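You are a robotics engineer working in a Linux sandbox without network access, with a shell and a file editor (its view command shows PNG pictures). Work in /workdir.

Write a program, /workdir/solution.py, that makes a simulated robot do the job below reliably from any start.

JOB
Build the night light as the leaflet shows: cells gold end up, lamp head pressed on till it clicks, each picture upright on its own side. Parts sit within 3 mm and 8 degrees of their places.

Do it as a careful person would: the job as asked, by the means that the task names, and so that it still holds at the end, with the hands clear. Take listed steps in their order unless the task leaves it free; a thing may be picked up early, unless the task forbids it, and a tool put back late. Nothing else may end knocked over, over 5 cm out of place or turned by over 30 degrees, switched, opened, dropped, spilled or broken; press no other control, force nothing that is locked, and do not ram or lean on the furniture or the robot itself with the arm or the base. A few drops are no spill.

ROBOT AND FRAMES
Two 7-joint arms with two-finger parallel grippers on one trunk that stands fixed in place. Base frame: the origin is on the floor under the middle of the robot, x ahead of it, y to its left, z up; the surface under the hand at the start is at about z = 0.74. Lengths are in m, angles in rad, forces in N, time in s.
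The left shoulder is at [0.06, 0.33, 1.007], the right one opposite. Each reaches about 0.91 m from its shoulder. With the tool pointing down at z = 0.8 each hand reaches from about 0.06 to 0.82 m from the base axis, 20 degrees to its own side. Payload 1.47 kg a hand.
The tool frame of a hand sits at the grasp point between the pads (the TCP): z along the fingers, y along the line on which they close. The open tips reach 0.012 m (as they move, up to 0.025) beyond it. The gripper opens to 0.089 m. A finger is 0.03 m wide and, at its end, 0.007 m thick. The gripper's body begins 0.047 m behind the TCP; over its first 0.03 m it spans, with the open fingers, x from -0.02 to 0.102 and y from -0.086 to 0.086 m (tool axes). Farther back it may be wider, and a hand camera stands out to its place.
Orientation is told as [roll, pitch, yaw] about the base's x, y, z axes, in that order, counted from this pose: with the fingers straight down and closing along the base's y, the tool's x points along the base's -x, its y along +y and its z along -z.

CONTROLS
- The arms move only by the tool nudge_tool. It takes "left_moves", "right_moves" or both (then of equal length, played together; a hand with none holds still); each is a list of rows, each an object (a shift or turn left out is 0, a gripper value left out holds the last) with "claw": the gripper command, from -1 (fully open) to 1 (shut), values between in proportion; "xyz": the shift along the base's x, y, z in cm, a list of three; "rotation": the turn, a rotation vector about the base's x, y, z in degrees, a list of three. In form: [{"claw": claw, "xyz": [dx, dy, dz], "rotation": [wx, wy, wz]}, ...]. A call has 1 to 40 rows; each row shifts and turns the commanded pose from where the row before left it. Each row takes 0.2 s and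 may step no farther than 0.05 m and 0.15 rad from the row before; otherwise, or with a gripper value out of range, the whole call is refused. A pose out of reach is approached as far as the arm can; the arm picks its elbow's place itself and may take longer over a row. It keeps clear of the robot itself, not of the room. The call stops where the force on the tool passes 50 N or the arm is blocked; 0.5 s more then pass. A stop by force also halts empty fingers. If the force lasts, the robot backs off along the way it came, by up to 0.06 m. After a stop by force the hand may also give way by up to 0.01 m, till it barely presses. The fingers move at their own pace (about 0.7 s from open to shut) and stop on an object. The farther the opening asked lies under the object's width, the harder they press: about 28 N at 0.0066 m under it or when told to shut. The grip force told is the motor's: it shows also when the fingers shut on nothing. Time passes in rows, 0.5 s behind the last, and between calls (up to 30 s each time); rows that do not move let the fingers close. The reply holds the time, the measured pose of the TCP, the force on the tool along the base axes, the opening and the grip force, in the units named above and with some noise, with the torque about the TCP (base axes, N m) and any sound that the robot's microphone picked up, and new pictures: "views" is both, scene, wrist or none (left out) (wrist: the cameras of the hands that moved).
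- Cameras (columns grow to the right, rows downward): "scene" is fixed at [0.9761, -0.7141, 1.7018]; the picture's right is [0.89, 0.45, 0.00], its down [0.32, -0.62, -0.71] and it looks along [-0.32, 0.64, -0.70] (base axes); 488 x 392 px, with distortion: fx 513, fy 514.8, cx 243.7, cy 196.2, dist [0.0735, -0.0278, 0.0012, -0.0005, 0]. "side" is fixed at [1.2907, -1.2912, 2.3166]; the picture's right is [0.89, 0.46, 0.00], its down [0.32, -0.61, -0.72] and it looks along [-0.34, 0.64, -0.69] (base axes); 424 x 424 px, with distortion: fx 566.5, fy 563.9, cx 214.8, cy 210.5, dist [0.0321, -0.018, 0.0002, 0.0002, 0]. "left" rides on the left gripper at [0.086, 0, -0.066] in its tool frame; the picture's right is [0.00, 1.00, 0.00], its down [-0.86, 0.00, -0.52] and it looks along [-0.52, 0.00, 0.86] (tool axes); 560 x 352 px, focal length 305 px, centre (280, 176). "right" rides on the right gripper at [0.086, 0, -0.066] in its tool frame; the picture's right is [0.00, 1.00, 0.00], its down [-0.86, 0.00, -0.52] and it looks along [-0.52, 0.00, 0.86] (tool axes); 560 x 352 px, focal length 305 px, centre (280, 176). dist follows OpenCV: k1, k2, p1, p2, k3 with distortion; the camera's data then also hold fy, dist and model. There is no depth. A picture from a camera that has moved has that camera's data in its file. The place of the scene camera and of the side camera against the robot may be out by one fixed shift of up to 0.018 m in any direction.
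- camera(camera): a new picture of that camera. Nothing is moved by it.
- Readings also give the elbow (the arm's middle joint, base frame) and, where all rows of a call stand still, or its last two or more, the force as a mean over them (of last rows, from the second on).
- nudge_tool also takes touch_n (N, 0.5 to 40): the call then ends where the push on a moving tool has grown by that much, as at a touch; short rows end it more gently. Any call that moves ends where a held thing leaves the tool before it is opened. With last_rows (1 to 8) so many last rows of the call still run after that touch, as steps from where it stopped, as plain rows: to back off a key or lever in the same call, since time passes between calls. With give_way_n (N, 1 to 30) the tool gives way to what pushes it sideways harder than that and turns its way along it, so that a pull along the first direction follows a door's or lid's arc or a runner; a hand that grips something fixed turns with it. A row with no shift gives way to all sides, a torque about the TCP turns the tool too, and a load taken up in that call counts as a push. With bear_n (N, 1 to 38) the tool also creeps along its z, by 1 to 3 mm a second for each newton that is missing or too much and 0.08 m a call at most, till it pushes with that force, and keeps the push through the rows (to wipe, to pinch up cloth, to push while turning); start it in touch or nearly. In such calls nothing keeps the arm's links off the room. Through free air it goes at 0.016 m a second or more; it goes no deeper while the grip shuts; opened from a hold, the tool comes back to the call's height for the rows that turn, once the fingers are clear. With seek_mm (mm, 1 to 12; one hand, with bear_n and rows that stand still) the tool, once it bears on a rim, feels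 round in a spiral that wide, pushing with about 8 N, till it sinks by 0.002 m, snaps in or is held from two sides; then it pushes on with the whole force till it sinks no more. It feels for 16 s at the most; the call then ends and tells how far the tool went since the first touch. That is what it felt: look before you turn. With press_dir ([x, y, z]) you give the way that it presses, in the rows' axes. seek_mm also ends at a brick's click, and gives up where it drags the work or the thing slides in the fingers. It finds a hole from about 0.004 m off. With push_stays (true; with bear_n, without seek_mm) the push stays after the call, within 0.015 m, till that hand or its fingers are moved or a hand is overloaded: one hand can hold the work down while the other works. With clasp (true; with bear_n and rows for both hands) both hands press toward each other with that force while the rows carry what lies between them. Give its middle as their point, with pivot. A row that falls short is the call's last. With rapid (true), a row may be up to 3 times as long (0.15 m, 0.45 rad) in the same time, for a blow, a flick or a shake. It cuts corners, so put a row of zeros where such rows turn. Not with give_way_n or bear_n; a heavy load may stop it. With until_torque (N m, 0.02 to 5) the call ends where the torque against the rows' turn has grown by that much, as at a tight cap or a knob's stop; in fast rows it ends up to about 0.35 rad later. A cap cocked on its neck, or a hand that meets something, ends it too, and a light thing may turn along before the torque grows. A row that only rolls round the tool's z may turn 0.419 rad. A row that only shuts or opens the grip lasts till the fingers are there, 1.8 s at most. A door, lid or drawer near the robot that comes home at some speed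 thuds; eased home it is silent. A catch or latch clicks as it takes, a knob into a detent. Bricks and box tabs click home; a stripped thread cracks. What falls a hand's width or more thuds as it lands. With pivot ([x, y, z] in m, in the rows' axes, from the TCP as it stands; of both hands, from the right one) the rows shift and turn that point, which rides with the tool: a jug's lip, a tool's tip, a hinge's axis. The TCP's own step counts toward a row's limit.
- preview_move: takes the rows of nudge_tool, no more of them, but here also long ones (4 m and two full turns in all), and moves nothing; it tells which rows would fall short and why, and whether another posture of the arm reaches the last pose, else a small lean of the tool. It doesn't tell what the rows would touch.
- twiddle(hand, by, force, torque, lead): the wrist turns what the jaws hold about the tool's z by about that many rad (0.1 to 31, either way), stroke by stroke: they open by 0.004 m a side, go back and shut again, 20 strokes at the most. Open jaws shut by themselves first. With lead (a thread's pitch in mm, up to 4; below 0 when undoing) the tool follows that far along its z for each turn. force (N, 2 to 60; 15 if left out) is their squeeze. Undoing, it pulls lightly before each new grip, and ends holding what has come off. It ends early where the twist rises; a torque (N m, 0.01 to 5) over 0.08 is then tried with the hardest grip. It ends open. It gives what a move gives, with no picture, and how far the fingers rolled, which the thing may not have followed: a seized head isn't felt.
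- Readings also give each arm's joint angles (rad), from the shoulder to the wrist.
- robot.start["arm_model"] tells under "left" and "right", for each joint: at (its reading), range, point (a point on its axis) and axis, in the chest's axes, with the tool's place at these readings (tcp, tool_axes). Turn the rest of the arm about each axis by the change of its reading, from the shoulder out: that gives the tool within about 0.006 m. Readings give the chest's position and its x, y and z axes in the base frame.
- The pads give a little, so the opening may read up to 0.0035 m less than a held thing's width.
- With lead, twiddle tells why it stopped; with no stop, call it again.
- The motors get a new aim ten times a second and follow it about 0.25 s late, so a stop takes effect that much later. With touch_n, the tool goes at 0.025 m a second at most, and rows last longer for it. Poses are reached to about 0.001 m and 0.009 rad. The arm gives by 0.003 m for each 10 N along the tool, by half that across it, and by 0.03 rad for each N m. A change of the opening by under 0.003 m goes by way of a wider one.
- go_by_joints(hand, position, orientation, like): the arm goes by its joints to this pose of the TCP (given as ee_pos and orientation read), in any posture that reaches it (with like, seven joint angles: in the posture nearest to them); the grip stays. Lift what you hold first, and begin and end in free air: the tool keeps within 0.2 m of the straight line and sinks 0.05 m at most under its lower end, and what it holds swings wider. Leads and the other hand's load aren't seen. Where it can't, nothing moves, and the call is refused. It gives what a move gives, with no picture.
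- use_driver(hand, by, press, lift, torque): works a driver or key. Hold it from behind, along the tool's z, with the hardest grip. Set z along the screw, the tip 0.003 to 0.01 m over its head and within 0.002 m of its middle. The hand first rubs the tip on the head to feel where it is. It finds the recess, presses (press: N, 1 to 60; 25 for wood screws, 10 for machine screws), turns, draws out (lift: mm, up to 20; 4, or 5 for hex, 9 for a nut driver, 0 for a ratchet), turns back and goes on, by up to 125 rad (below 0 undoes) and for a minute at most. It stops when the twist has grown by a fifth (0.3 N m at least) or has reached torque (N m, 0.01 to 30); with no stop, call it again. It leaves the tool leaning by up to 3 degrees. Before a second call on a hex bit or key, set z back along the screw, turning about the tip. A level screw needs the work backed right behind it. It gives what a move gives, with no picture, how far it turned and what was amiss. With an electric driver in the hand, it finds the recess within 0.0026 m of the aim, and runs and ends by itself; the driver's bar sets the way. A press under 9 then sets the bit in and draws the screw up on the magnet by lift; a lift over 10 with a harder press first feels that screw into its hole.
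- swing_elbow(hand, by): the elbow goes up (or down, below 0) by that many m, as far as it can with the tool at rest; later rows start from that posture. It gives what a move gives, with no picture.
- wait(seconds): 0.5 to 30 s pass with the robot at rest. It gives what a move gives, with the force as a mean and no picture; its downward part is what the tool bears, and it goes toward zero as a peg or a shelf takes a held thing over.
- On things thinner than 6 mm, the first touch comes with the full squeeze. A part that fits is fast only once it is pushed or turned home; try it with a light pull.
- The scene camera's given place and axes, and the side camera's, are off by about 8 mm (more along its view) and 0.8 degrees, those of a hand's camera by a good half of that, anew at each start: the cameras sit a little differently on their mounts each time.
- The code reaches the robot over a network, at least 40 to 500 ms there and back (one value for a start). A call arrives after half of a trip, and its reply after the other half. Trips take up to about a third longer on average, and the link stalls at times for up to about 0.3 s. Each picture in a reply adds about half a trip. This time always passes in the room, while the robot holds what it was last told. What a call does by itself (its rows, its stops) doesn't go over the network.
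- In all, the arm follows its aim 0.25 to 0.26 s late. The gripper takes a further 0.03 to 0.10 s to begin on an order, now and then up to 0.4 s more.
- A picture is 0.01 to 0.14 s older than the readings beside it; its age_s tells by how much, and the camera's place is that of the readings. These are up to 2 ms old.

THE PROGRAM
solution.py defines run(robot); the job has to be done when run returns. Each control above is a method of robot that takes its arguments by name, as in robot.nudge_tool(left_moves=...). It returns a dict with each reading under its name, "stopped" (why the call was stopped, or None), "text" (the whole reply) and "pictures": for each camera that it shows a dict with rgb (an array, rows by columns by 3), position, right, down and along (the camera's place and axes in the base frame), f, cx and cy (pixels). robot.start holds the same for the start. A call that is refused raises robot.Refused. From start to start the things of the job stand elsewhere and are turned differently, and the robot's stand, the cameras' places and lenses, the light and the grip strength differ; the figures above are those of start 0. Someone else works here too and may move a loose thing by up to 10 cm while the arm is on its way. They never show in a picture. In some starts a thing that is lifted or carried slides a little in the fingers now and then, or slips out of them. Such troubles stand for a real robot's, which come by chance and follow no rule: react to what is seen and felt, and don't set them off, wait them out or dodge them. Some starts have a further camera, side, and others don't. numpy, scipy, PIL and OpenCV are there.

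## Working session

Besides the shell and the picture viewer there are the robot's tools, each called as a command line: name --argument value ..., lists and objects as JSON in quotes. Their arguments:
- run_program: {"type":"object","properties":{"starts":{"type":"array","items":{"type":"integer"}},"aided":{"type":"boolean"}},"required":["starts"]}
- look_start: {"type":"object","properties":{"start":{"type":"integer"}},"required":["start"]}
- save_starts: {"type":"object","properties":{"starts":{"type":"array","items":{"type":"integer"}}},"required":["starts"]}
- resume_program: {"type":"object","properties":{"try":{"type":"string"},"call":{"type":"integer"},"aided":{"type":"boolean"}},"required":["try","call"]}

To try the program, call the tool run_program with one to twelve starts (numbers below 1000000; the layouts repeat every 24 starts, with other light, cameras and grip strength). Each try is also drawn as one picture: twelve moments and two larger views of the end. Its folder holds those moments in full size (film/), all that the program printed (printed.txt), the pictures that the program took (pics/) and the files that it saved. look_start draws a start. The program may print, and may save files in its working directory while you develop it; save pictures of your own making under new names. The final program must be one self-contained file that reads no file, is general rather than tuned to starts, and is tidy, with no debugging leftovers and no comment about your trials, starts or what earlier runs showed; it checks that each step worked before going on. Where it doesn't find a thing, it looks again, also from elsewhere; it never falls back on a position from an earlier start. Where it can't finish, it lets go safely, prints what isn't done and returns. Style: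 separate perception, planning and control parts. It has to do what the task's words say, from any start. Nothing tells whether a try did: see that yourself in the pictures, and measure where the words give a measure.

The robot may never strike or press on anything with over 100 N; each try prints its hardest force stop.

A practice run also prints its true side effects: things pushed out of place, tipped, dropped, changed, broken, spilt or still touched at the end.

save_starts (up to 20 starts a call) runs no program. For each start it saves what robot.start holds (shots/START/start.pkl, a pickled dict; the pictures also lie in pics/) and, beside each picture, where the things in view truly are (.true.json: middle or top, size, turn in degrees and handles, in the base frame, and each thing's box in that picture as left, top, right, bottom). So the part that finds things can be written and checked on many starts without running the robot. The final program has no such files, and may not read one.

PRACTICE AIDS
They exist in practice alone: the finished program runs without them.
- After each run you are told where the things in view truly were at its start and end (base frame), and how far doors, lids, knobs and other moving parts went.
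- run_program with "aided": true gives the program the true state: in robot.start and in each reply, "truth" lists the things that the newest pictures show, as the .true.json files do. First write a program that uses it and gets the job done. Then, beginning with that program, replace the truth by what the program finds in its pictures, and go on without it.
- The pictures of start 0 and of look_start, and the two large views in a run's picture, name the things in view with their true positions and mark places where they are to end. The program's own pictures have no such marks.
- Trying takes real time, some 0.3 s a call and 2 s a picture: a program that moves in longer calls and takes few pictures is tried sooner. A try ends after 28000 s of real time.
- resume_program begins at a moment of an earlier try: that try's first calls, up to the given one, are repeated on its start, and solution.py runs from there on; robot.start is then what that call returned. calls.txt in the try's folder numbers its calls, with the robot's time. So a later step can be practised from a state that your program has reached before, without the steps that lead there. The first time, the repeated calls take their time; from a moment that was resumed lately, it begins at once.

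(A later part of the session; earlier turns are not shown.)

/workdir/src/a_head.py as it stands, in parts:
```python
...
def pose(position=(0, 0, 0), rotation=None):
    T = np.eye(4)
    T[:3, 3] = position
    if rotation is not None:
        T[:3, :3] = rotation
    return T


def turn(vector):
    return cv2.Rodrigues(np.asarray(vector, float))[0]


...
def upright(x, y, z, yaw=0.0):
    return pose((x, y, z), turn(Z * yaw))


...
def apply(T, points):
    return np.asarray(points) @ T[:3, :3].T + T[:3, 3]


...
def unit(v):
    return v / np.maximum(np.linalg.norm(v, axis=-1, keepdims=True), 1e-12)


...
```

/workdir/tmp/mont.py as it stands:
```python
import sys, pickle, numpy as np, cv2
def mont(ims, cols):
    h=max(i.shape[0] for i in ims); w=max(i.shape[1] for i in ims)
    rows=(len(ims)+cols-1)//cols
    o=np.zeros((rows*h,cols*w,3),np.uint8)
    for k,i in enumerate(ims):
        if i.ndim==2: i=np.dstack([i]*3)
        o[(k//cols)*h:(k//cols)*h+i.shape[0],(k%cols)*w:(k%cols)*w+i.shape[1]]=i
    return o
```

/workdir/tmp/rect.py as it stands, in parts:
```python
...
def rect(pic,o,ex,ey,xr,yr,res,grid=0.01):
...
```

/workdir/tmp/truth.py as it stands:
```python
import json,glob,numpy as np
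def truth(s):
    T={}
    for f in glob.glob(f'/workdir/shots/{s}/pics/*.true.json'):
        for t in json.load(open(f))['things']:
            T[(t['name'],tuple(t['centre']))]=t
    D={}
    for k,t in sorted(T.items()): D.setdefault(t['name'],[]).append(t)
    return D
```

run_program --starts '[0,3,7,9,12,13,15,17,20,23]'

```text
start 0: the program ran to its end; ended at 28 s after 12 calls; force stops 0; side effects: none; picture: runs/008_start0/film.png
truly, at the start (base frame, m): night light base middle [0.587, 0.015, 0.759], turned -21.0 degrees; battery cell middle [0.443, 0.188, 0.77], turned -42.0 degrees; battery cell middle [0.488, 0.148, 0.77], turned -42.0 degrees; grooved post middle [0.479, 0.229, 0.812], turned -42.0 degrees; grooved post middle [0.524, 0.189, 0.812], turned -42.0 degrees; grooved post middle [0.516, 0.27, 0.812], turned -132.0 degrees; grooved post middle [0.561, 0.231, 0.812], turned 48.0 degrees; cat panel middle [0.766, -0.031, 0.8], turned -50.0 degrees; moon panel middle [0.704, -0.082, 0.8], turned -50.0 degrees; cloud panel middle [0.796, -0.005, 0.8], turned -50.0 degrees; star panel middle [0.735, -0.056, 0.8], turned -50.0 degrees; top frame middle [0.363, 0.071, 0.745], turned -65.0 degrees; lantern roof middle [0.633, -0.222, 0.764], turned -111.0 degrees; lamp head middle [0.499, -0.129, 0.771], turned 116.0 degrees; post holder middle [0.502, 0.208, 0.749], turned -42.0 degrees; night light leaflet middle [0.817, 0.218, 0.873], turned -35.0 degrees
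truly, at the end (base frame, m): night light base middle [0.587, 0.015, 0.759], turned -21.0 degrees; battery cell middle [0.443, 0.188, 0.77], turned -42.0 degrees; battery cell middle [0.488, 0.148, 0.77], turned -42.0 degrees; grooved post middle [0.479, 0.229, 0.812], turned -42.0 degrees; grooved post middle [0.524, 0.189, 0.812], turned -42.0 degrees; grooved post middle [0.516, 0.27, 0.812], turned -132.0 degrees; grooved post middle [0.561, 0.231, 0.812], turned 48.0 degrees; cat panel middle [0.766, -0.031, 0.8], turned -50.0 degrees; moon panel middle [0.704, -0.082, 0.8], turned -50.0 degrees; cloud panel middle [0.796, -0.005, 0.8], turned -50.0 degrees; star panel middle [0.735, -0.056, 0.8], turned -50.0 degrees; top frame middle [0.363, 0.071, 0.745], turned -65.0 degrees; lantern roof middle [0.633, -0.222, 0.764], turned -111.0 degrees; lamp head middle [0.499, -0.129, 0.771], turned 116.0 degrees; panel holder middle [0.75, -0.045, 0.755], turned -50.0 degrees; night light leaflet middle [0.817, 0.218, 0.873], turned -35.0 degrees

start 3: the program ran to its end; ended at 27 s after 12 calls; force stops 0; side effects: none; picture: runs/008_start3/film.png
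truly, at the start (base frame, m): night light base middle [0.591, 0.03, 0.759], turned -51.0 degrees; battery cell middle [0.437, 0.138, 0.77], turned -35.0 degrees; battery cell middle [0.486, 0.104, 0.77], turned -35.0 degrees; grooved post middle [0.469, 0.183, 0.812], turned -35.0 degrees; grooved post middle [0.518, 0.148, 0.812], turned -35.0 degrees; grooved post middle [0.501, 0.228, 0.812], turned -125.0 degrees; grooved post middle [0.55, 0.193, 0.812], turned 55.0 degrees; cat panel middle [0.758, -0.023, 0.8], turned -53.0 degrees; moon panel middle [0.694, -0.071, 0.8], turned -53.0 degrees; cloud panel middle [0.79, 0.001, 0.8], turned -53.0 degrees; star panel middle [0.726, -0.047, 0.8], turned -53.0 degrees; top frame middle [0.344, 0.058, 0.745], turned -30.0 degrees; lantern roof middle [0.758, -0.207, 0.764], turned -54.0 degrees; lamp head middle [0.491, -0.11, 0.771], turned 37.0 degrees; post holder middle [0.494, 0.165, 0.749], turned -35.0 degrees; panel holder middle [0.742, -0.036, 0.755], turned -53.0 degrees
truly, at the end (base frame, m): night light base middle [0.591, 0.03, 0.759], turned -51.0 degrees; battery cell middle [0.437, 0.138, 0.77], turned -35.0 degrees; battery cell middle [0.486, 0.104, 0.77], turned -35.0 degrees; grooved post middle [0.469, 0.183, 0.812], turned -35.0 degrees; grooved post middle [0.518, 0.148, 0.812], turned -35.0 degrees; grooved post middle [0.501, 0.228, 0.812], turned -125.0 degrees; grooved post middle [0.55, 0.193, 0.812], turned 55.0 degrees; cat panel middle [0.758, -0.023, 0.8], turned -53.0 degrees; moon panel middle [0.694, -0.071, 0.8], turned -53.0 degrees; cloud panel middle [0.79, 0.001, 0.8], turned -53.0 degrees; star panel middle [0.726, -0.047, 0.8], turned -53.0 degrees; top frame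 middle [0.344, 0.058, 0.745], turned -30.0 degrees; lantern roof middle [0.758, -0.207, 0.764], turned -54.0 degrees; lamp head middle [0.491, -0.11, 0.771], turned 37.0 degrees; panel holder middle [0.742, -0.036, 0.755], turned -53.0 degrees; headboard slat middle [1.029, -0.215, 0.799], turned -45.0 degrees

start 7: the program ran to its end; ended at 26 s after 12 calls; force stops 0; side effects: none; picture: runs/008_start7/film.png
truly, at the start (base frame, m): night light base middle [0.538, -0.01, 0.759], turned -73.0 degrees; battery cell middle [0.588, 0.226, 0.77], turned -101.0 degrees; battery cell middle [0.576, 0.168, 0.77], turned -101.0 degrees; grooved post middle [0.642, 0.215, 0.812], turned -101.0 degrees; grooved post middle [0.63, 0.157, 0.812], turned -101.0 degrees; grooved post middle [0.695, 0.204, 0.812], turned 169.0 degrees; grooved post middle [0.684, 0.146, 0.812], turned -11.0 degrees; cat panel middle [0.639, -0.162, 0.8], turned -88.0 degrees; moon panel middle [0.559, -0.165, 0.8], turned -88.0 degrees; cloud panel middle [0.679, -0.161, 0.8], turned -88.0 degrees; star panel middle [0.599, -0.164, 0.8], turned -88.0 degrees; top frame middle [0.449, 0.192, 0.745], turned -83.0 degrees; lantern roof middle [0.452, -0.192, 0.764], turned -104.0 degrees; lamp head middle [0.399, -0.064, 0.771], turned 124.0 degrees; post holder middle [0.635, 0.185, 0.749], turned -101.0 degrees; panel holder middle [0.618, -0.164, 0.755], turned -88.0 degrees
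truly, at the end (base frame, m): night light base middle [0.538, -0.01, 0.759], turned -73.0 degrees; battery cell middle [0.588, 0.226, 0.77], turned -101.0 degrees; battery cell middle [0.576, 0.168, 0.77], turned -101.0 degrees; grooved post middle [0.642, 0.215, 0.812], turned -101.0 degrees; grooved post middle [0.63, 0.157, 0.812], turned -101.0 degrees; grooved post middle [0.695, 0.204, 0.812], turned 169.0 degrees; grooved post middle [0.684, 0.146, 0.812], turned -11.0 degrees; cat panel middle [0.639, -0.162, 0.8], turned -88.0 degrees; moon panel middle [0.559, -0.165, 0.8], turned -88.0 degrees; cloud panel middle [0.679, -0.161, 0.8], turned -88.0 degrees; star panel middle [0.599, -0.164, 0.8], turned -88.0 degrees; top frame middle [0.449, 0.192, 0.745], turned -83.0 degrees; lantern roof middle [0.452, -0.192, 0.764], turned -104.0 degrees; lamp head middle [0.399, -0.064, 0.771], turned 124.0 degrees; night light leaflet middle [0.894, 0.028, 0.873], turned -75.0 degrees; panel holder middle [0.618, -0.164, 0.755], turned -88.0 degrees

start 9: the program ran to its end; ended at 28 s after 12 calls; force stops 0; side effects: none; picture: runs/008_start9/film.png
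truly, at the start (base frame, m): night light base middle [0.599, 0.038, 0.759], turned -38.0 degrees; battery cell middle [0.424, 0.177, 0.77], turned -59.0 degrees; battery cell middle [0.455, 0.126, 0.77], turned -59.0 degrees; grooved post middle [0.471, 0.205, 0.812], turned -59.0 degrees; grooved post middle [0.502, 0.154, 0.812], turned -59.0 degrees; grooved post middle [0.519, 0.233, 0.812], turned -149.0 degrees; grooved post middle [0.549, 0.182, 0.812], turned 31.0 degrees; cat panel middle [0.749, -0.025, 0.8], turned -44.0 degrees; moon panel middle [0.693, -0.083, 0.8], turned -44.0 degrees; cloud panel middle [0.777, 0.003, 0.8], turned -44.0 degrees; star panel middle [0.721, -0.054, 0.8], turned -44.0 degrees; top frame middle [0.41, 0.004, 0.745], turned -38.0 degrees; lantern roof middle [0.557, -0.153, 0.764], turned -80.0 degrees; lamp head middle [0.744, -0.192, 0.771], turned -160.0 degrees; post holder middle [0.486, 0.178, 0.749], turned -59.0 degrees; night light leaflet middle [0.809, 0.214, 0.873], turned -48.0 degrees
truly, at the end (base frame, m): night light base middle [0.599, 0.038, 0.759], turned -38.0 degrees; battery cell middle [0.424, 0.177, 0.77], turned -59.0 degrees; battery cell middle [0.455, 0.126, 0.77], turned -59.0 degrees; grooved post middle [0.471, 0.205, 0.812], turned -59.0 degrees; grooved post middle [0.502, 0.154, 0.812], turned -59.0 degrees; grooved post middle [0.519, 0.233, 0.812], turned -149.0 degrees; grooved post middle [0.549, 0.182, 0.812], turned 31.0 degrees; cat panel middle [0.749, -0.025, 0.8], turned -44.0 degrees; moon panel middle [0.693, -0.083, 0.8], turned -44.0 degrees; cloud panel middle [0.777, 0.003, 0.8], turned -44.0 degrees; star panel middle [0.721, -0.054, 0.8], turned -44.0 degrees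; top frame middle [0.41, 0.004, 0.745], turned -38.0 degrees; lantern roof middle [0.557, -0.153, 0.764], turned -80.0 degrees; lamp head middle [0.744, -0.192, 0.771], turned -160.0 degrees; panel holder middle [0.735, -0.041, 0.755], turned -44.0 degrees; headboard slat middle [1.029, -0.215, 0.799], turned -45.0 degrees

start 12: the program ran to its end; ended at 27 s after 12 calls; force stops 0; side effects: none; picture: runs/008_start12/film.png
truly, at the start (base frame, m): night light base middle [0.548, 0.025, 0.759], turned -92.0 degrees; battery cell middle [0.586, 0.214, 0.77], turned -97.0 degrees; battery cell middle [0.579, 0.154, 0.77], turned -97.0 degrees; grooved post middle [0.641, 0.207, 0.812], turned -97.0 degrees; grooved post middle [0.634, 0.148, 0.812], turned -97.0 degrees; grooved post middle [0.695, 0.201, 0.812], turned 173.0 degrees; grooved post middle [0.689, 0.141, 0.812], turned -7.0 degrees; cat panel middle [0.665, -0.175, 0.8], turned -106.0 degrees; moon panel middle [0.588, -0.153, 0.8], turned -106.0 degrees; cloud panel middle [0.703, -0.187, 0.8], turned -106.0 degrees; star panel middle [0.626, -0.164, 0.8], turned -106.0 degrees; top frame middle [0.45, 0.188, 0.745], turned -103.0 degrees; lantern roof middle [0.457, -0.225, 0.764], turned 43.0 degrees; lamp head middle [0.404, -0.104, 0.771], turned -14.0 degrees; panel holder middle [0.644, -0.17, 0.755], turned -106.0 degrees; post holder middle [0.636, 0.177, 0.749], turned -97.0 degrees
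truly, at the end (base frame, m): night light base middle [0.548, 0.025, 0.759], turned -92.0 degrees; battery cell middle [0.586, 0.214, 0.77], turned -97.0 degrees; battery cell middle [0.579, 0.154, 0.77], turned -97.0 degrees; grooved post middle [0.641, 0.207, 0.812], turned -97.0 degrees; grooved post middle [0.634, 0.148, 0.812], turned -97.0 degrees; grooved post middle [0.695, 0.201, 0.812], turned 173.0 degrees; grooved post middle [0.689, 0.141, 0.812], turned -7.0 degrees; cat panel middle [0.665, -0.175, 0.8], turned -106.0 degrees; moon panel middle [0.588, -0.153, 0.8], turned -106.0 degrees; cloud panel middle [0.703, -0.187, 0.8], turned -106.0 degrees; star panel middle [0.626, -0.164, 0.8], turned -106.0 degrees; top frame middle [0.45, 0.188, 0.745], turned -103.0 degrees; lantern roof middle [0.457, -0.225, 0.764], turned 43.0 degrees; lamp head middle [0.404, -0.104, 0.771], turned -14.0 degrees; panel holder middle [0.644, -0.17, 0.755], turned -106.0 degrees; headboard slat middle [0.725, -0.48, 0.799], turned -90.0 degrees

start 13: the program ran to its end; ended at 30 s after 12 calls; force stops 0; side effects: none; picture: runs/008_start13/film.png
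truly, at the start (base frame, m): night light base middle [0.483, 0.454, 0.759], turned 7.0 degrees; battery cell middle [0.296, 0.427, 0.77], turned -1.0 degrees; battery cell middle [0.356, 0.426, 0.77], turned -1.0 degrees; grooved post middle [0.297, 0.482, 0.812], turned -1.0 degrees; grooved post middle [0.357, 0.481, 0.812], turned -1.0 degrees; grooved post middle [0.298, 0.537, 0.812], turned -91.0 degrees; grooved post middle [0.358, 0.536, 0.812], turned 89.0 degrees; cat panel middle [0.667, 0.508, 0.8], turned -2.0 degrees; moon panel middle [0.665, 0.428, 0.8], turned -2.0 degrees; cloud panel middle [0.669, 0.548, 0.8], turned -2.0 degrees; star panel middle [0.666, 0.468, 0.8], turned -2.0 degrees; top frame middle [0.353, 0.289, 0.745], turned -160.0 degrees; lantern roof middle [0.717, 0.333, 0.764], turned 37.0 degrees; lamp head middle [0.517, 0.306, 0.771], turned -120.0 degrees; post holder middle [0.328, 0.48, 0.749], turned -1.0 degrees; night light leaflet middle [0.481, 0.746, 0.873], turned -14.0 degrees
truly, at the end (base frame, m): night light base middle [0.483, 0.454, 0.759], turned 7.0 degrees; battery cell middle [0.296, 0.427, 0.77], turned -1.0 degrees; battery cell middle [0.356, 0.426, 0.77], turned -1.0 degrees; grooved post middle [0.297, 0.482, 0.812], turned -1.0 degrees; grooved post middle [0.357, 0.481, 0.812], turned -1.0 degrees; grooved post middle [0.298, 0.537, 0.812], turned -91.0 degrees; grooved post middle [0.358, 0.536, 0.812], turned 89.0 degrees; cat panel middle [0.667, 0.508, 0.8], turned -2.0 degrees; moon panel middle [0.665, 0.428, 0.8], turned -2.0 degrees; cloud panel middle [0.669, 0.548, 0.8], turned -2.0 degrees; star panel middle [0.666, 0.468, 0.8], turned -2.0 degrees; top frame middle [0.353, 0.289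, 0.745], turned -160.0 degrees; lantern roof middle [0.717, 0.333, 0.764], turned 37.0 degrees; lamp head middle [0.517, 0.306, 0.771], turned -120.0 degrees; post holder middle [0.328, 0.48, 0.749], turned -1.0 degrees; night light leaflet middle [0.481, 0.746, 0.873], turned -14.0 degrees

start 15: the program ran to its end; ended at 28 s after 12 calls; force stops 0; side effects: none; picture: runs/008_start15/film.png
truly, at the start (base frame, m): night light base middle [0.635, -0.067, 0.759], turned 95.0 degrees; battery cell middle [0.51, 0.086, 0.77], turned -33.0 degrees; battery cell middle [0.561, 0.054, 0.77], turned -33.0 degrees; grooved post middle [0.54, 0.132, 0.812], turned -33.0 degrees; grooved post middle [0.59, 0.1, 0.812], turned -33.0 degrees; grooved post middle [0.57, 0.179, 0.812], turned -123.0 degrees; grooved post middle [0.62, 0.146, 0.812], turned 57.0 degrees; cat panel middle [0.801, -0.128, 0.8], turned -47.0 degrees; moon panel middle [0.742, -0.183, 0.8], turned -47.0 degrees; cloud panel middle [0.83, -0.101, 0.8], turned -47.0 degrees; star panel middle [0.771, -0.156, 0.8], turned -47.0 degrees; top frame middle [0.438, -0.02, 0.745], turned 47.0 degrees; lantern roof middle [0.728, -0.322, 0.764], turned 64.0 degrees; lamp head middle [0.534, -0.159, 0.771], turned 42.0 degrees; post holder middle [0.565, 0.115, 0.749], turned -33.0 degrees; panel holder middle [0.786, -0.143, 0.755], turned -47.0 degrees
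truly, at the end (base frame, m): night light base middle [0.635, -0.067, 0.759], turned 95.0 degrees; battery cell middle [0.51, 0.086, 0.77], turned -33.0 degrees; battery cell middle [0.561, 0.054, 0.77], turned -33.0 degrees; grooved post middle [0.54, 0.132, 0.812], turned -33.0 degrees; grooved post middle [0.59, 0.1, 0.812], turned -33.0 degrees; grooved post middle [0.57, 0.179, 0.812], turned -123.0 degrees; grooved post middle [0.62, 0.146, 0.812], turned 57.0 degrees; cat panel middle [0.801, -0.128, 0.8], turned -47.0 degrees; moon panel middle [0.742, -0.183, 0.8], turned -47.0 degrees; cloud panel middle [0.83, -0.101, 0.8], turned -47.0 degrees; star panel middle [0.771, -0.156, 0.8], turned -47.0 degrees; top frame middle [0.438, -0.02, 0.745], turned 47.0 degrees; lantern roof middle [0.728, -0.322, 0.764], turned 64.0 degrees; lamp head middle [0.534, -0.159, 0.771], turned 42.0 degrees; panel holder middle [0.786, -0.143, 0.755], turned -47.0 degrees; night light leaflet middle [0.872, 0.118, 0.873], turned -41.0 degrees

start 17: the program ran to its end; ended at 26 s after 12 calls; force stops 0; side effects: none; picture: runs/008_start17/film.png
truly, at the start (base frame, m): night light base middle [0.64, 0.009, 0.759], turned -98.0 degrees; battery cell middle [0.463, 0.138, 0.77], turned -45.0 degrees; battery cell middle [0.506, 0.096, 0.77], turned -45.0 degrees; grooved post middle [0.502, 0.177, 0.812], turned -45.0 degrees; grooved post middle [0.544, 0.135, 0.812], turned -45.0 degrees; grooved post middle [0.541, 0.216, 0.812], turned -135.0 degrees; grooved post middle [0.583, 0.173, 0.812], turned 45.0 degrees; cat panel middle [0.763, -0.111, 0.8], turned -46.0 degrees; moon panel middle [0.706, -0.166, 0.8], turned -46.0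 degrees; cloud panel middle [0.792, -0.083, 0.8], turned -46.0 degrees; star panel middle [0.735, -0.139, 0.8], turned -46.0 degrees; top frame middle [0.397, 0.032, 0.745], turned 51.0 degrees; lantern roof middle [0.674, -0.281, 0.764], turned -100.0 degrees; lamp head middle [0.495, -0.088, 0.771], turned 59.0 degrees; post holder middle [0.523, 0.155, 0.749], turned -45.0 degrees; panel holder middle [0.749, -0.126, 0.755], turned -46.0 degrees
truly, at the end (base frame, m): night light base middle [0.64, 0.009, 0.759], turned -98.0 degrees; battery cell middle [0.463, 0.138, 0.77], turned -45.0 degrees; battery cell middle [0.506, 0.096, 0.77], turned -45.0 degrees; grooved post middle [0.502, 0.177, 0.812], turned -45.0 degrees; grooved post middle [0.544, 0.135, 0.812], turned -45.0 degrees; grooved post middle [0.541, 0.216, 0.812], turned -135.0 degrees; grooved post middle [0.583, 0.173, 0.812], turned 45.0 degrees; cat panel middle [0.763, -0.111, 0.8], turned -46.0 degrees; moon panel middle [0.706, -0.166, 0.8], turned -46.0 degrees; cloud panel middle [0.792, -0.083, 0.8], turned -46.0 degrees; star panel middle [0.735, -0.139, 0.8], turned -46.0 degrees; top frame middle [0.397, 0.032, 0.745], turned 51.0 degrees; lantern roof middle [0.674, -0.281, 0.764], turned -100.0 degrees; lamp head middle [0.495, -0.088, 0.771], turned 59.0 degrees; panel holder middle [0.749, -0.126, 0.755], turned -46.0 degrees; night light leaflet middle [0.792, 0.216, 0.873], turned -34.0 degrees

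start 20: the program ran to its end; ended at 25 s after 12 calls; force stops 0; side effects: none; picture: runs/008_start20/film.png
truly, at the start (base frame, m): night light base middle [0.643, -0.019, 0.759], turned -69.0 degrees; battery cell middle [0.502, 0.11, 0.77], turned -33.0 degrees; battery cell middle [0.553, 0.078, 0.77], turned -33.0 degrees; grooved post middle [0.532, 0.157, 0.812], turned -33.0 degrees; grooved post middle [0.583, 0.124, 0.812], turned -33.0 degrees; grooved post middle [0.562, 0.203, 0.812], turned -123.0 degrees; grooved post middle [0.612, 0.17, 0.812], turned 57.0 degrees; cat panel middle [0.799, -0.122, 0.8], turned -60.0 degrees; moon panel middle [0.73, -0.163, 0.8], turned -60.0 degrees; cloud panel middle [0.834, -0.102, 0.8], turned -60.0 degrees; star panel middle [0.765, -0.142, 0.8], turned -60.0 degrees; top frame middle [0.429, 0.008, 0.745], turned -127.0 degrees; lantern roof middle [0.665, -0.294, 0.764], turned 38.0 degrees; lamp head middle [0.569, -0.153, 0.771], turned -59.0 degrees; post holder middle [0.558, 0.139, 0.749], turned -33.0 degrees
truly, at the end (base frame, m): night light base middle [0.643, -0.019, 0.759], turned -69.0 degrees; battery cell middle [0.502, 0.11, 0.77], turned -33.0 degrees; battery cell middle [0.553, 0.078, 0.77], turned -33.0 degrees; grooved post middle [0.532, 0.157, 0.812], turned -33.0 degrees; grooved post middle [0.583, 0.124, 0.812], turned -33.0 degrees; grooved post middle [0.562, 0.203, 0.812], turned -123.0 degrees; grooved post middle [0.612, 0.17, 0.812], turned 57.0 degrees; cat panel middle [0.799, -0.122, 0.8], turned -60.0 degrees; moon panel middle [0.73, -0.163, 0.8], turned -60.0 degrees; cloud panel middle [0.834, -0.102, 0.8], turned -60.0 degrees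; star panel middle [0.765, -0.142, 0.8], turned -60.0 degrees; top frame middle [0.429, 0.008, 0.745], turned -127.0 degrees; lantern roof middle [0.665, -0.294, 0.764], turned 38.0 degrees; lamp head middle [0.569, -0.153, 0.771], turned -59.0 degrees; panel holder middle [0.782, -0.133, 0.755], turned -60.0 degrees; night light leaflet middle [0.859, 0.158, 0.873], turned -48.0 degrees

start 23: the program ran to its end; ended at 31 s after 12 calls; force stops 0; side effects: none; picture: runs/008_start23/film.png
truly, at the start (base frame, m): night light base middle [0.637, -0.015, 0.759], turned -94.0 degrees; battery cell middle [0.675, 0.235, 0.77], turned -102.0 degrees; battery cell middle [0.663, 0.177, 0.77], turned -102.0 degrees; grooved post middle [0.729, 0.224, 0.812], turned -102.0 degrees; grooved post middle [0.716, 0.165, 0.812], turned -102.0 degrees; grooved post middle [0.783, 0.213, 0.812], turned 168.0 degrees; grooved post middle [0.77, 0.154, 0.812], turned -12.0 degrees; cat panel middle [0.725, -0.177, 0.8], turned -101.0 degrees; moon panel middle [0.647, -0.162, 0.8], turned -101.0 degrees; cloud panel middle [0.765, -0.185, 0.8], turned -101.0 degrees; star panel middle [0.686, -0.169, 0.8], turned -101.0 degrees; top frame middle [0.542, 0.177, 0.745], turned -92.0 degrees; lantern roof middle [0.521, -0.195, 0.764], turned 128.0 degrees; lamp head middle [0.501, -0.055, 0.771], turned -117.0 degrees; panel holder middle [0.705, -0.174, 0.755], turned -101.0 degrees
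truly, at the end (base frame, m): night light base middle [0.637, -0.015, 0.759], turned -94.0 degrees; battery cell middle [0.675, 0.235, 0.77], turned -102.0 degrees; battery cell middle [0.663, 0.177, 0.77], turned -102.0 degrees; grooved post middle [0.729, 0.224, 0.812], turned -102.0 degrees; grooved post middle [0.716, 0.165, 0.812], turned -102.0 degrees; grooved post middle [0.783, 0.213, 0.812], turned 168.0 degrees; grooved post middle [0.77, 0.154, 0.812], turned -12.0 degrees; cat panel middle [0.725, -0.177, 0.8], turned -101.0 degrees; moon panel middle [0.647, -0.162, 0.8], turned -101.0 degrees; cloud panel middle [0.765, -0.185, 0.8], turned -101.0 degrees; star panel middle [0.686, -0.169, 0.8], turned -101.0 degrees; top frame middle [0.542, 0.177, 0.745], turned -92.0 degrees; lantern roof middle [0.521, -0.195, 0.764], turned 128.0 degrees; lamp head middle [0.501, -0.055, 0.771], turned -117.0 degrees; panel holder middle [0.705, -0.174, 0.755], turned -101.0 degrees; headboard slat middle [0.825, -0.48, 0.799], turned -90.0 degrees
```

```bash
cd /workdir
python3 - <<'E'
import sys; sys.path.insert(0,'tmp')
from mont import *
import glob
ims=[]
for s in (0,3,7,9,13,17,20):
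    d=pickle.load(open(glob.glob(f'runs/008_start{s}/survey.pkl')[0],'rb'))
    for h,p in d['views']: ims.append(cv2.resize(p['rgb'][:,:,::-1],None,fx=.8,fy=.8,interpolation=cv2.INTER_AREA))
cv2.imwrite('tmp/m.png',mont(ims,4))
E
```

```text
(no output)
```

View /workdir/tmp/m.png

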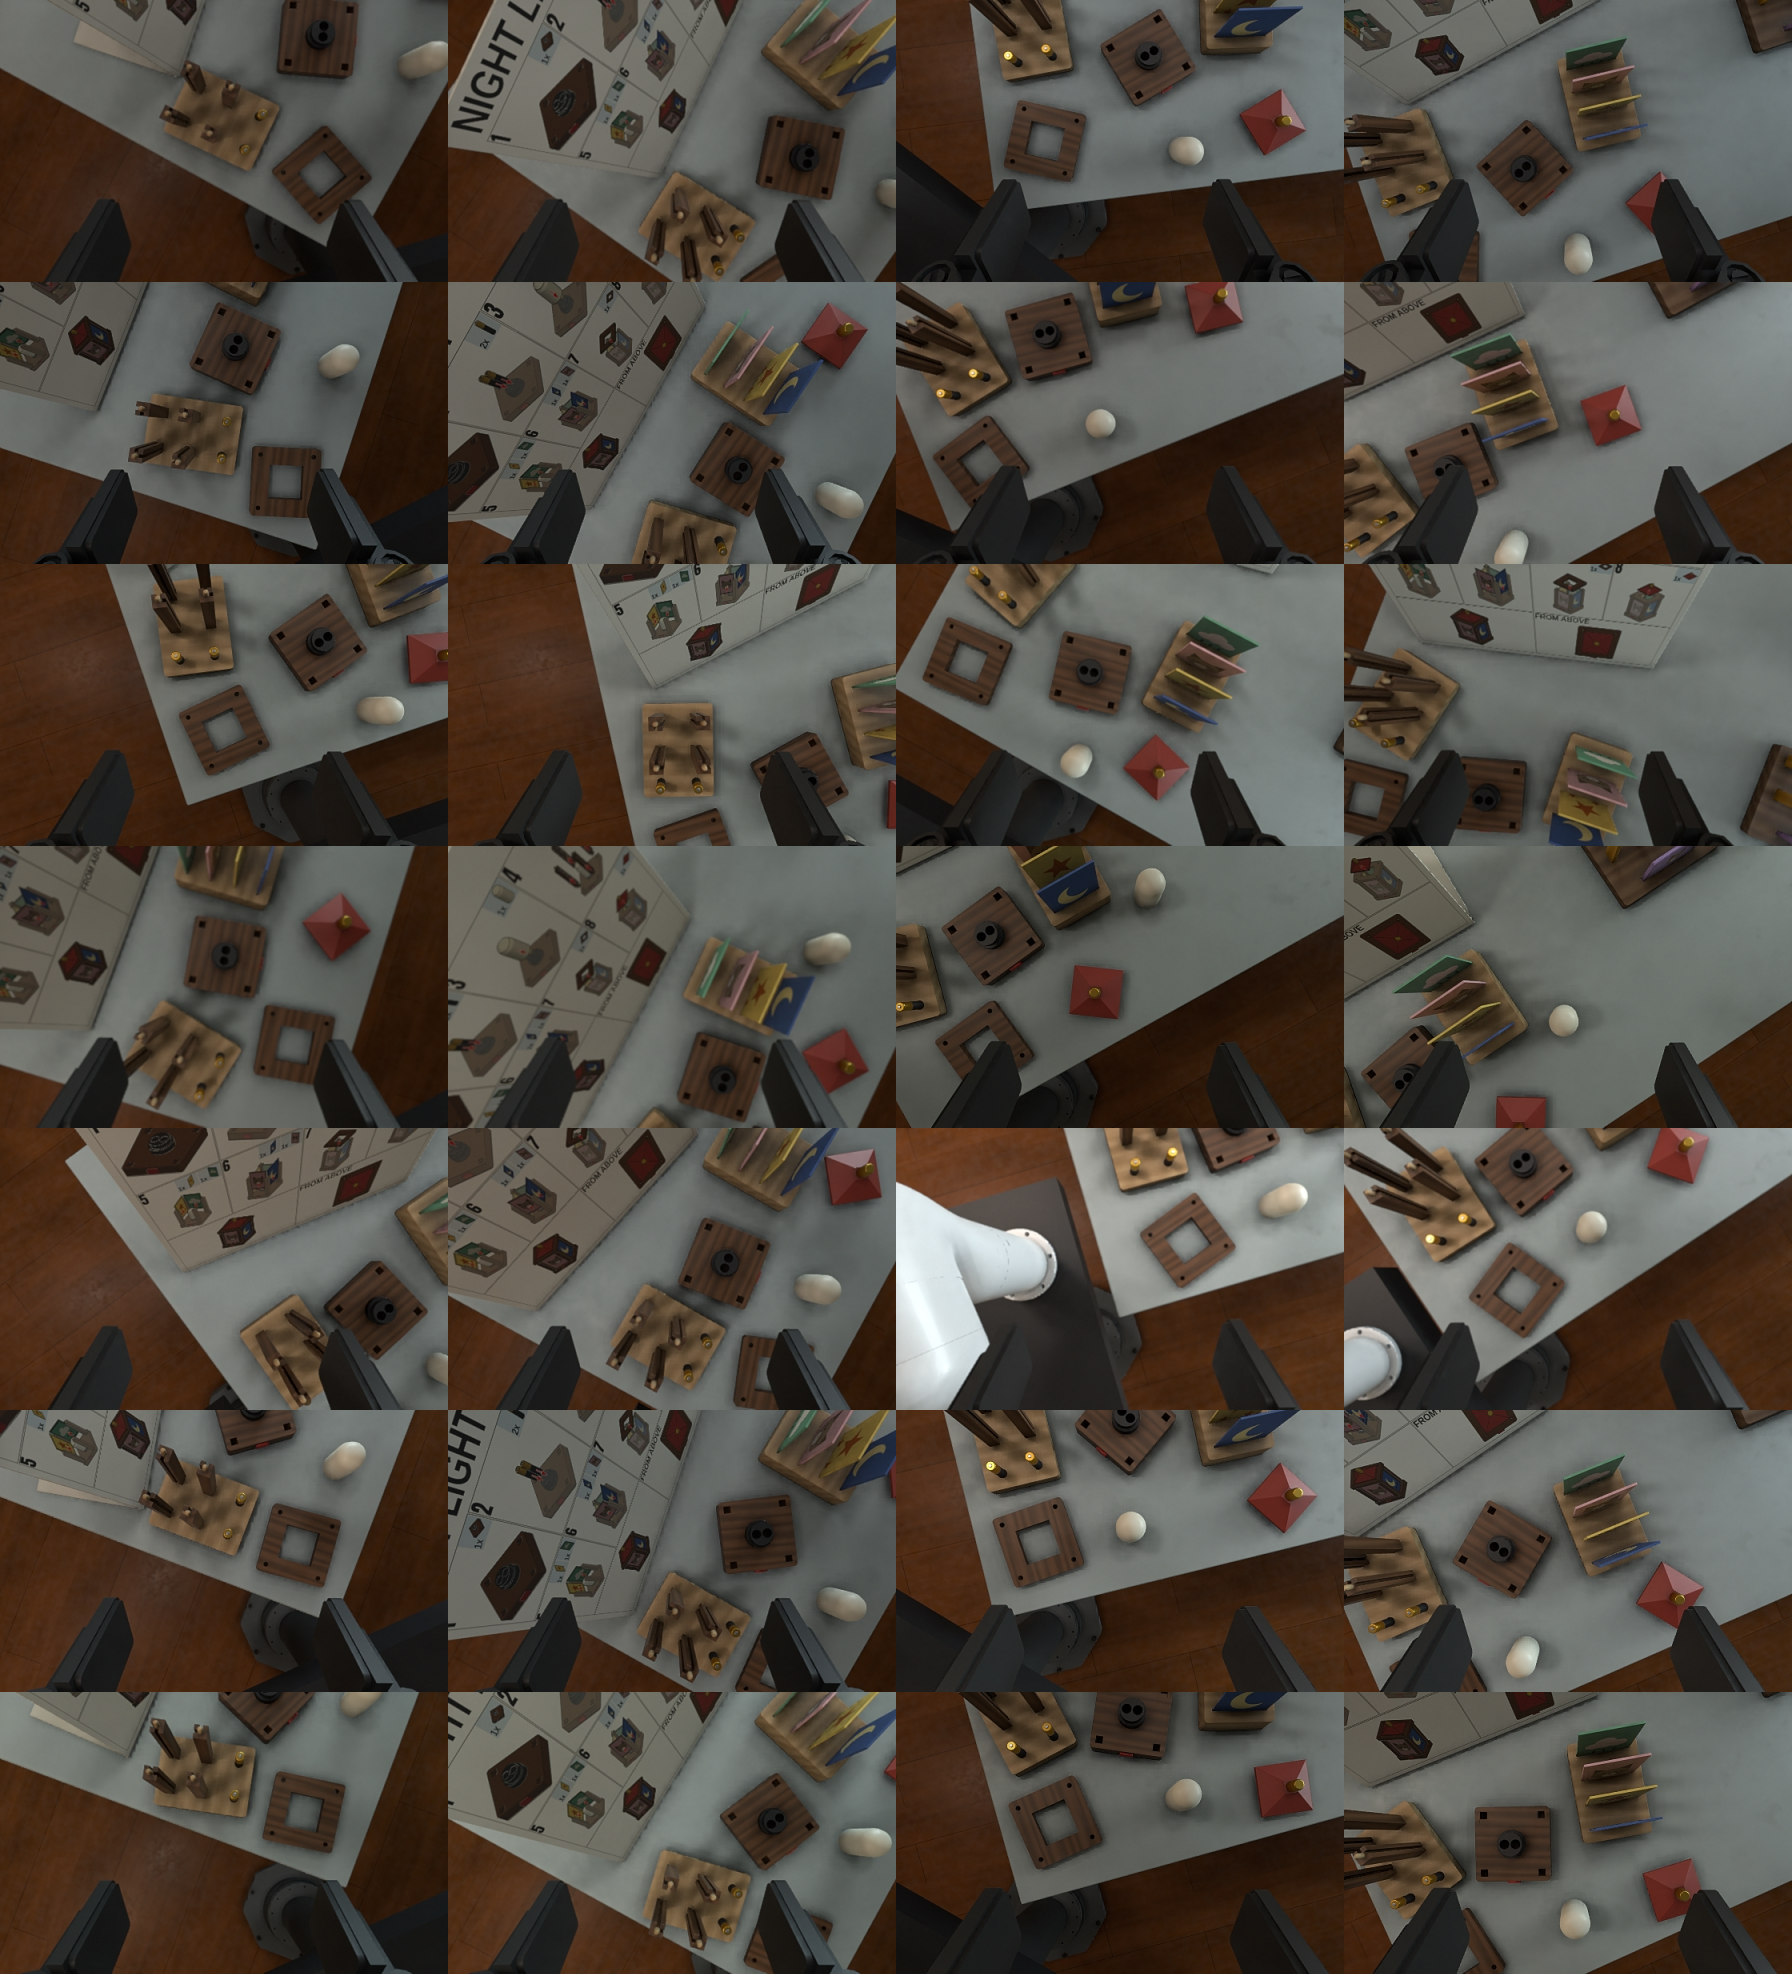

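```bash
cd /workdir
python3 - <<'E'
import sys; sys.path.insert(0,'tmp')
from rect import *
from truth import *
exec(open('src/a_head.py').read())
print({t['tilt'] for s in range(24) for v in truth(s).values() for t in v})
x=pickle.load(open('tmp/x0.pkl','rb'))
def load(n,run='runs/005_start2/',cal=True):
    p=pickle.load(open(run+n+'.pkl','rb'))['pic']
    if cal:
        C=pose(p['position'],np.c_[p['right'],p['down'],p['along']])@pose(x[:3],turn(x[3:6]))
        p.update(position=C[:3,3],right=C[:3,0],down=C[:3,1],along=C[:3,2],f=304.6+x[6])
    return p
B=upright(x[7],x[8],.74,x[9]); H=upright(x[13],x[14],.74,x[15])
ims=[rect(load('post1'),apply(H,[.03,0,.129]),H[:3,0],H[:3,1],(-.012,.012),(-.012,.012),0.00005,.001),
 rect(load('base1'),apply(B,[0,0,.038]),B[:3,0],B[:3,1],(-.024,.024),(-.024,.024),0.0001,.002),
 rect(load('base1'),apply(B,[0,0,.02]),B[:3,0],B[:3,1],(-.024,.024),(-.07,-.022),0.0001,.002),
 rect(load('base2'),apply(B,[0,0,.0]),B[:3,:3]@unit(np.array([1,-1,0.])),Z,(-.024,.024),(.0,.048),0.0001,.002)]
L=upright(.817,.218,.74,np.radians(-35)); a=np.radians(62)
l=rect(load('leaf0','runs/004_start0/',False),apply(L,[0,-.0965,0]),L[:3,0],L[:3,:3]@[0,np.cos(a),np.sin(a)],(-.23,.23),(-.02,.32),0.0005,.01)
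o=mont([mont(ims,2),l],2); cv2.imwrite('tmp/m.png',o)
E
```

```text
{0}
```

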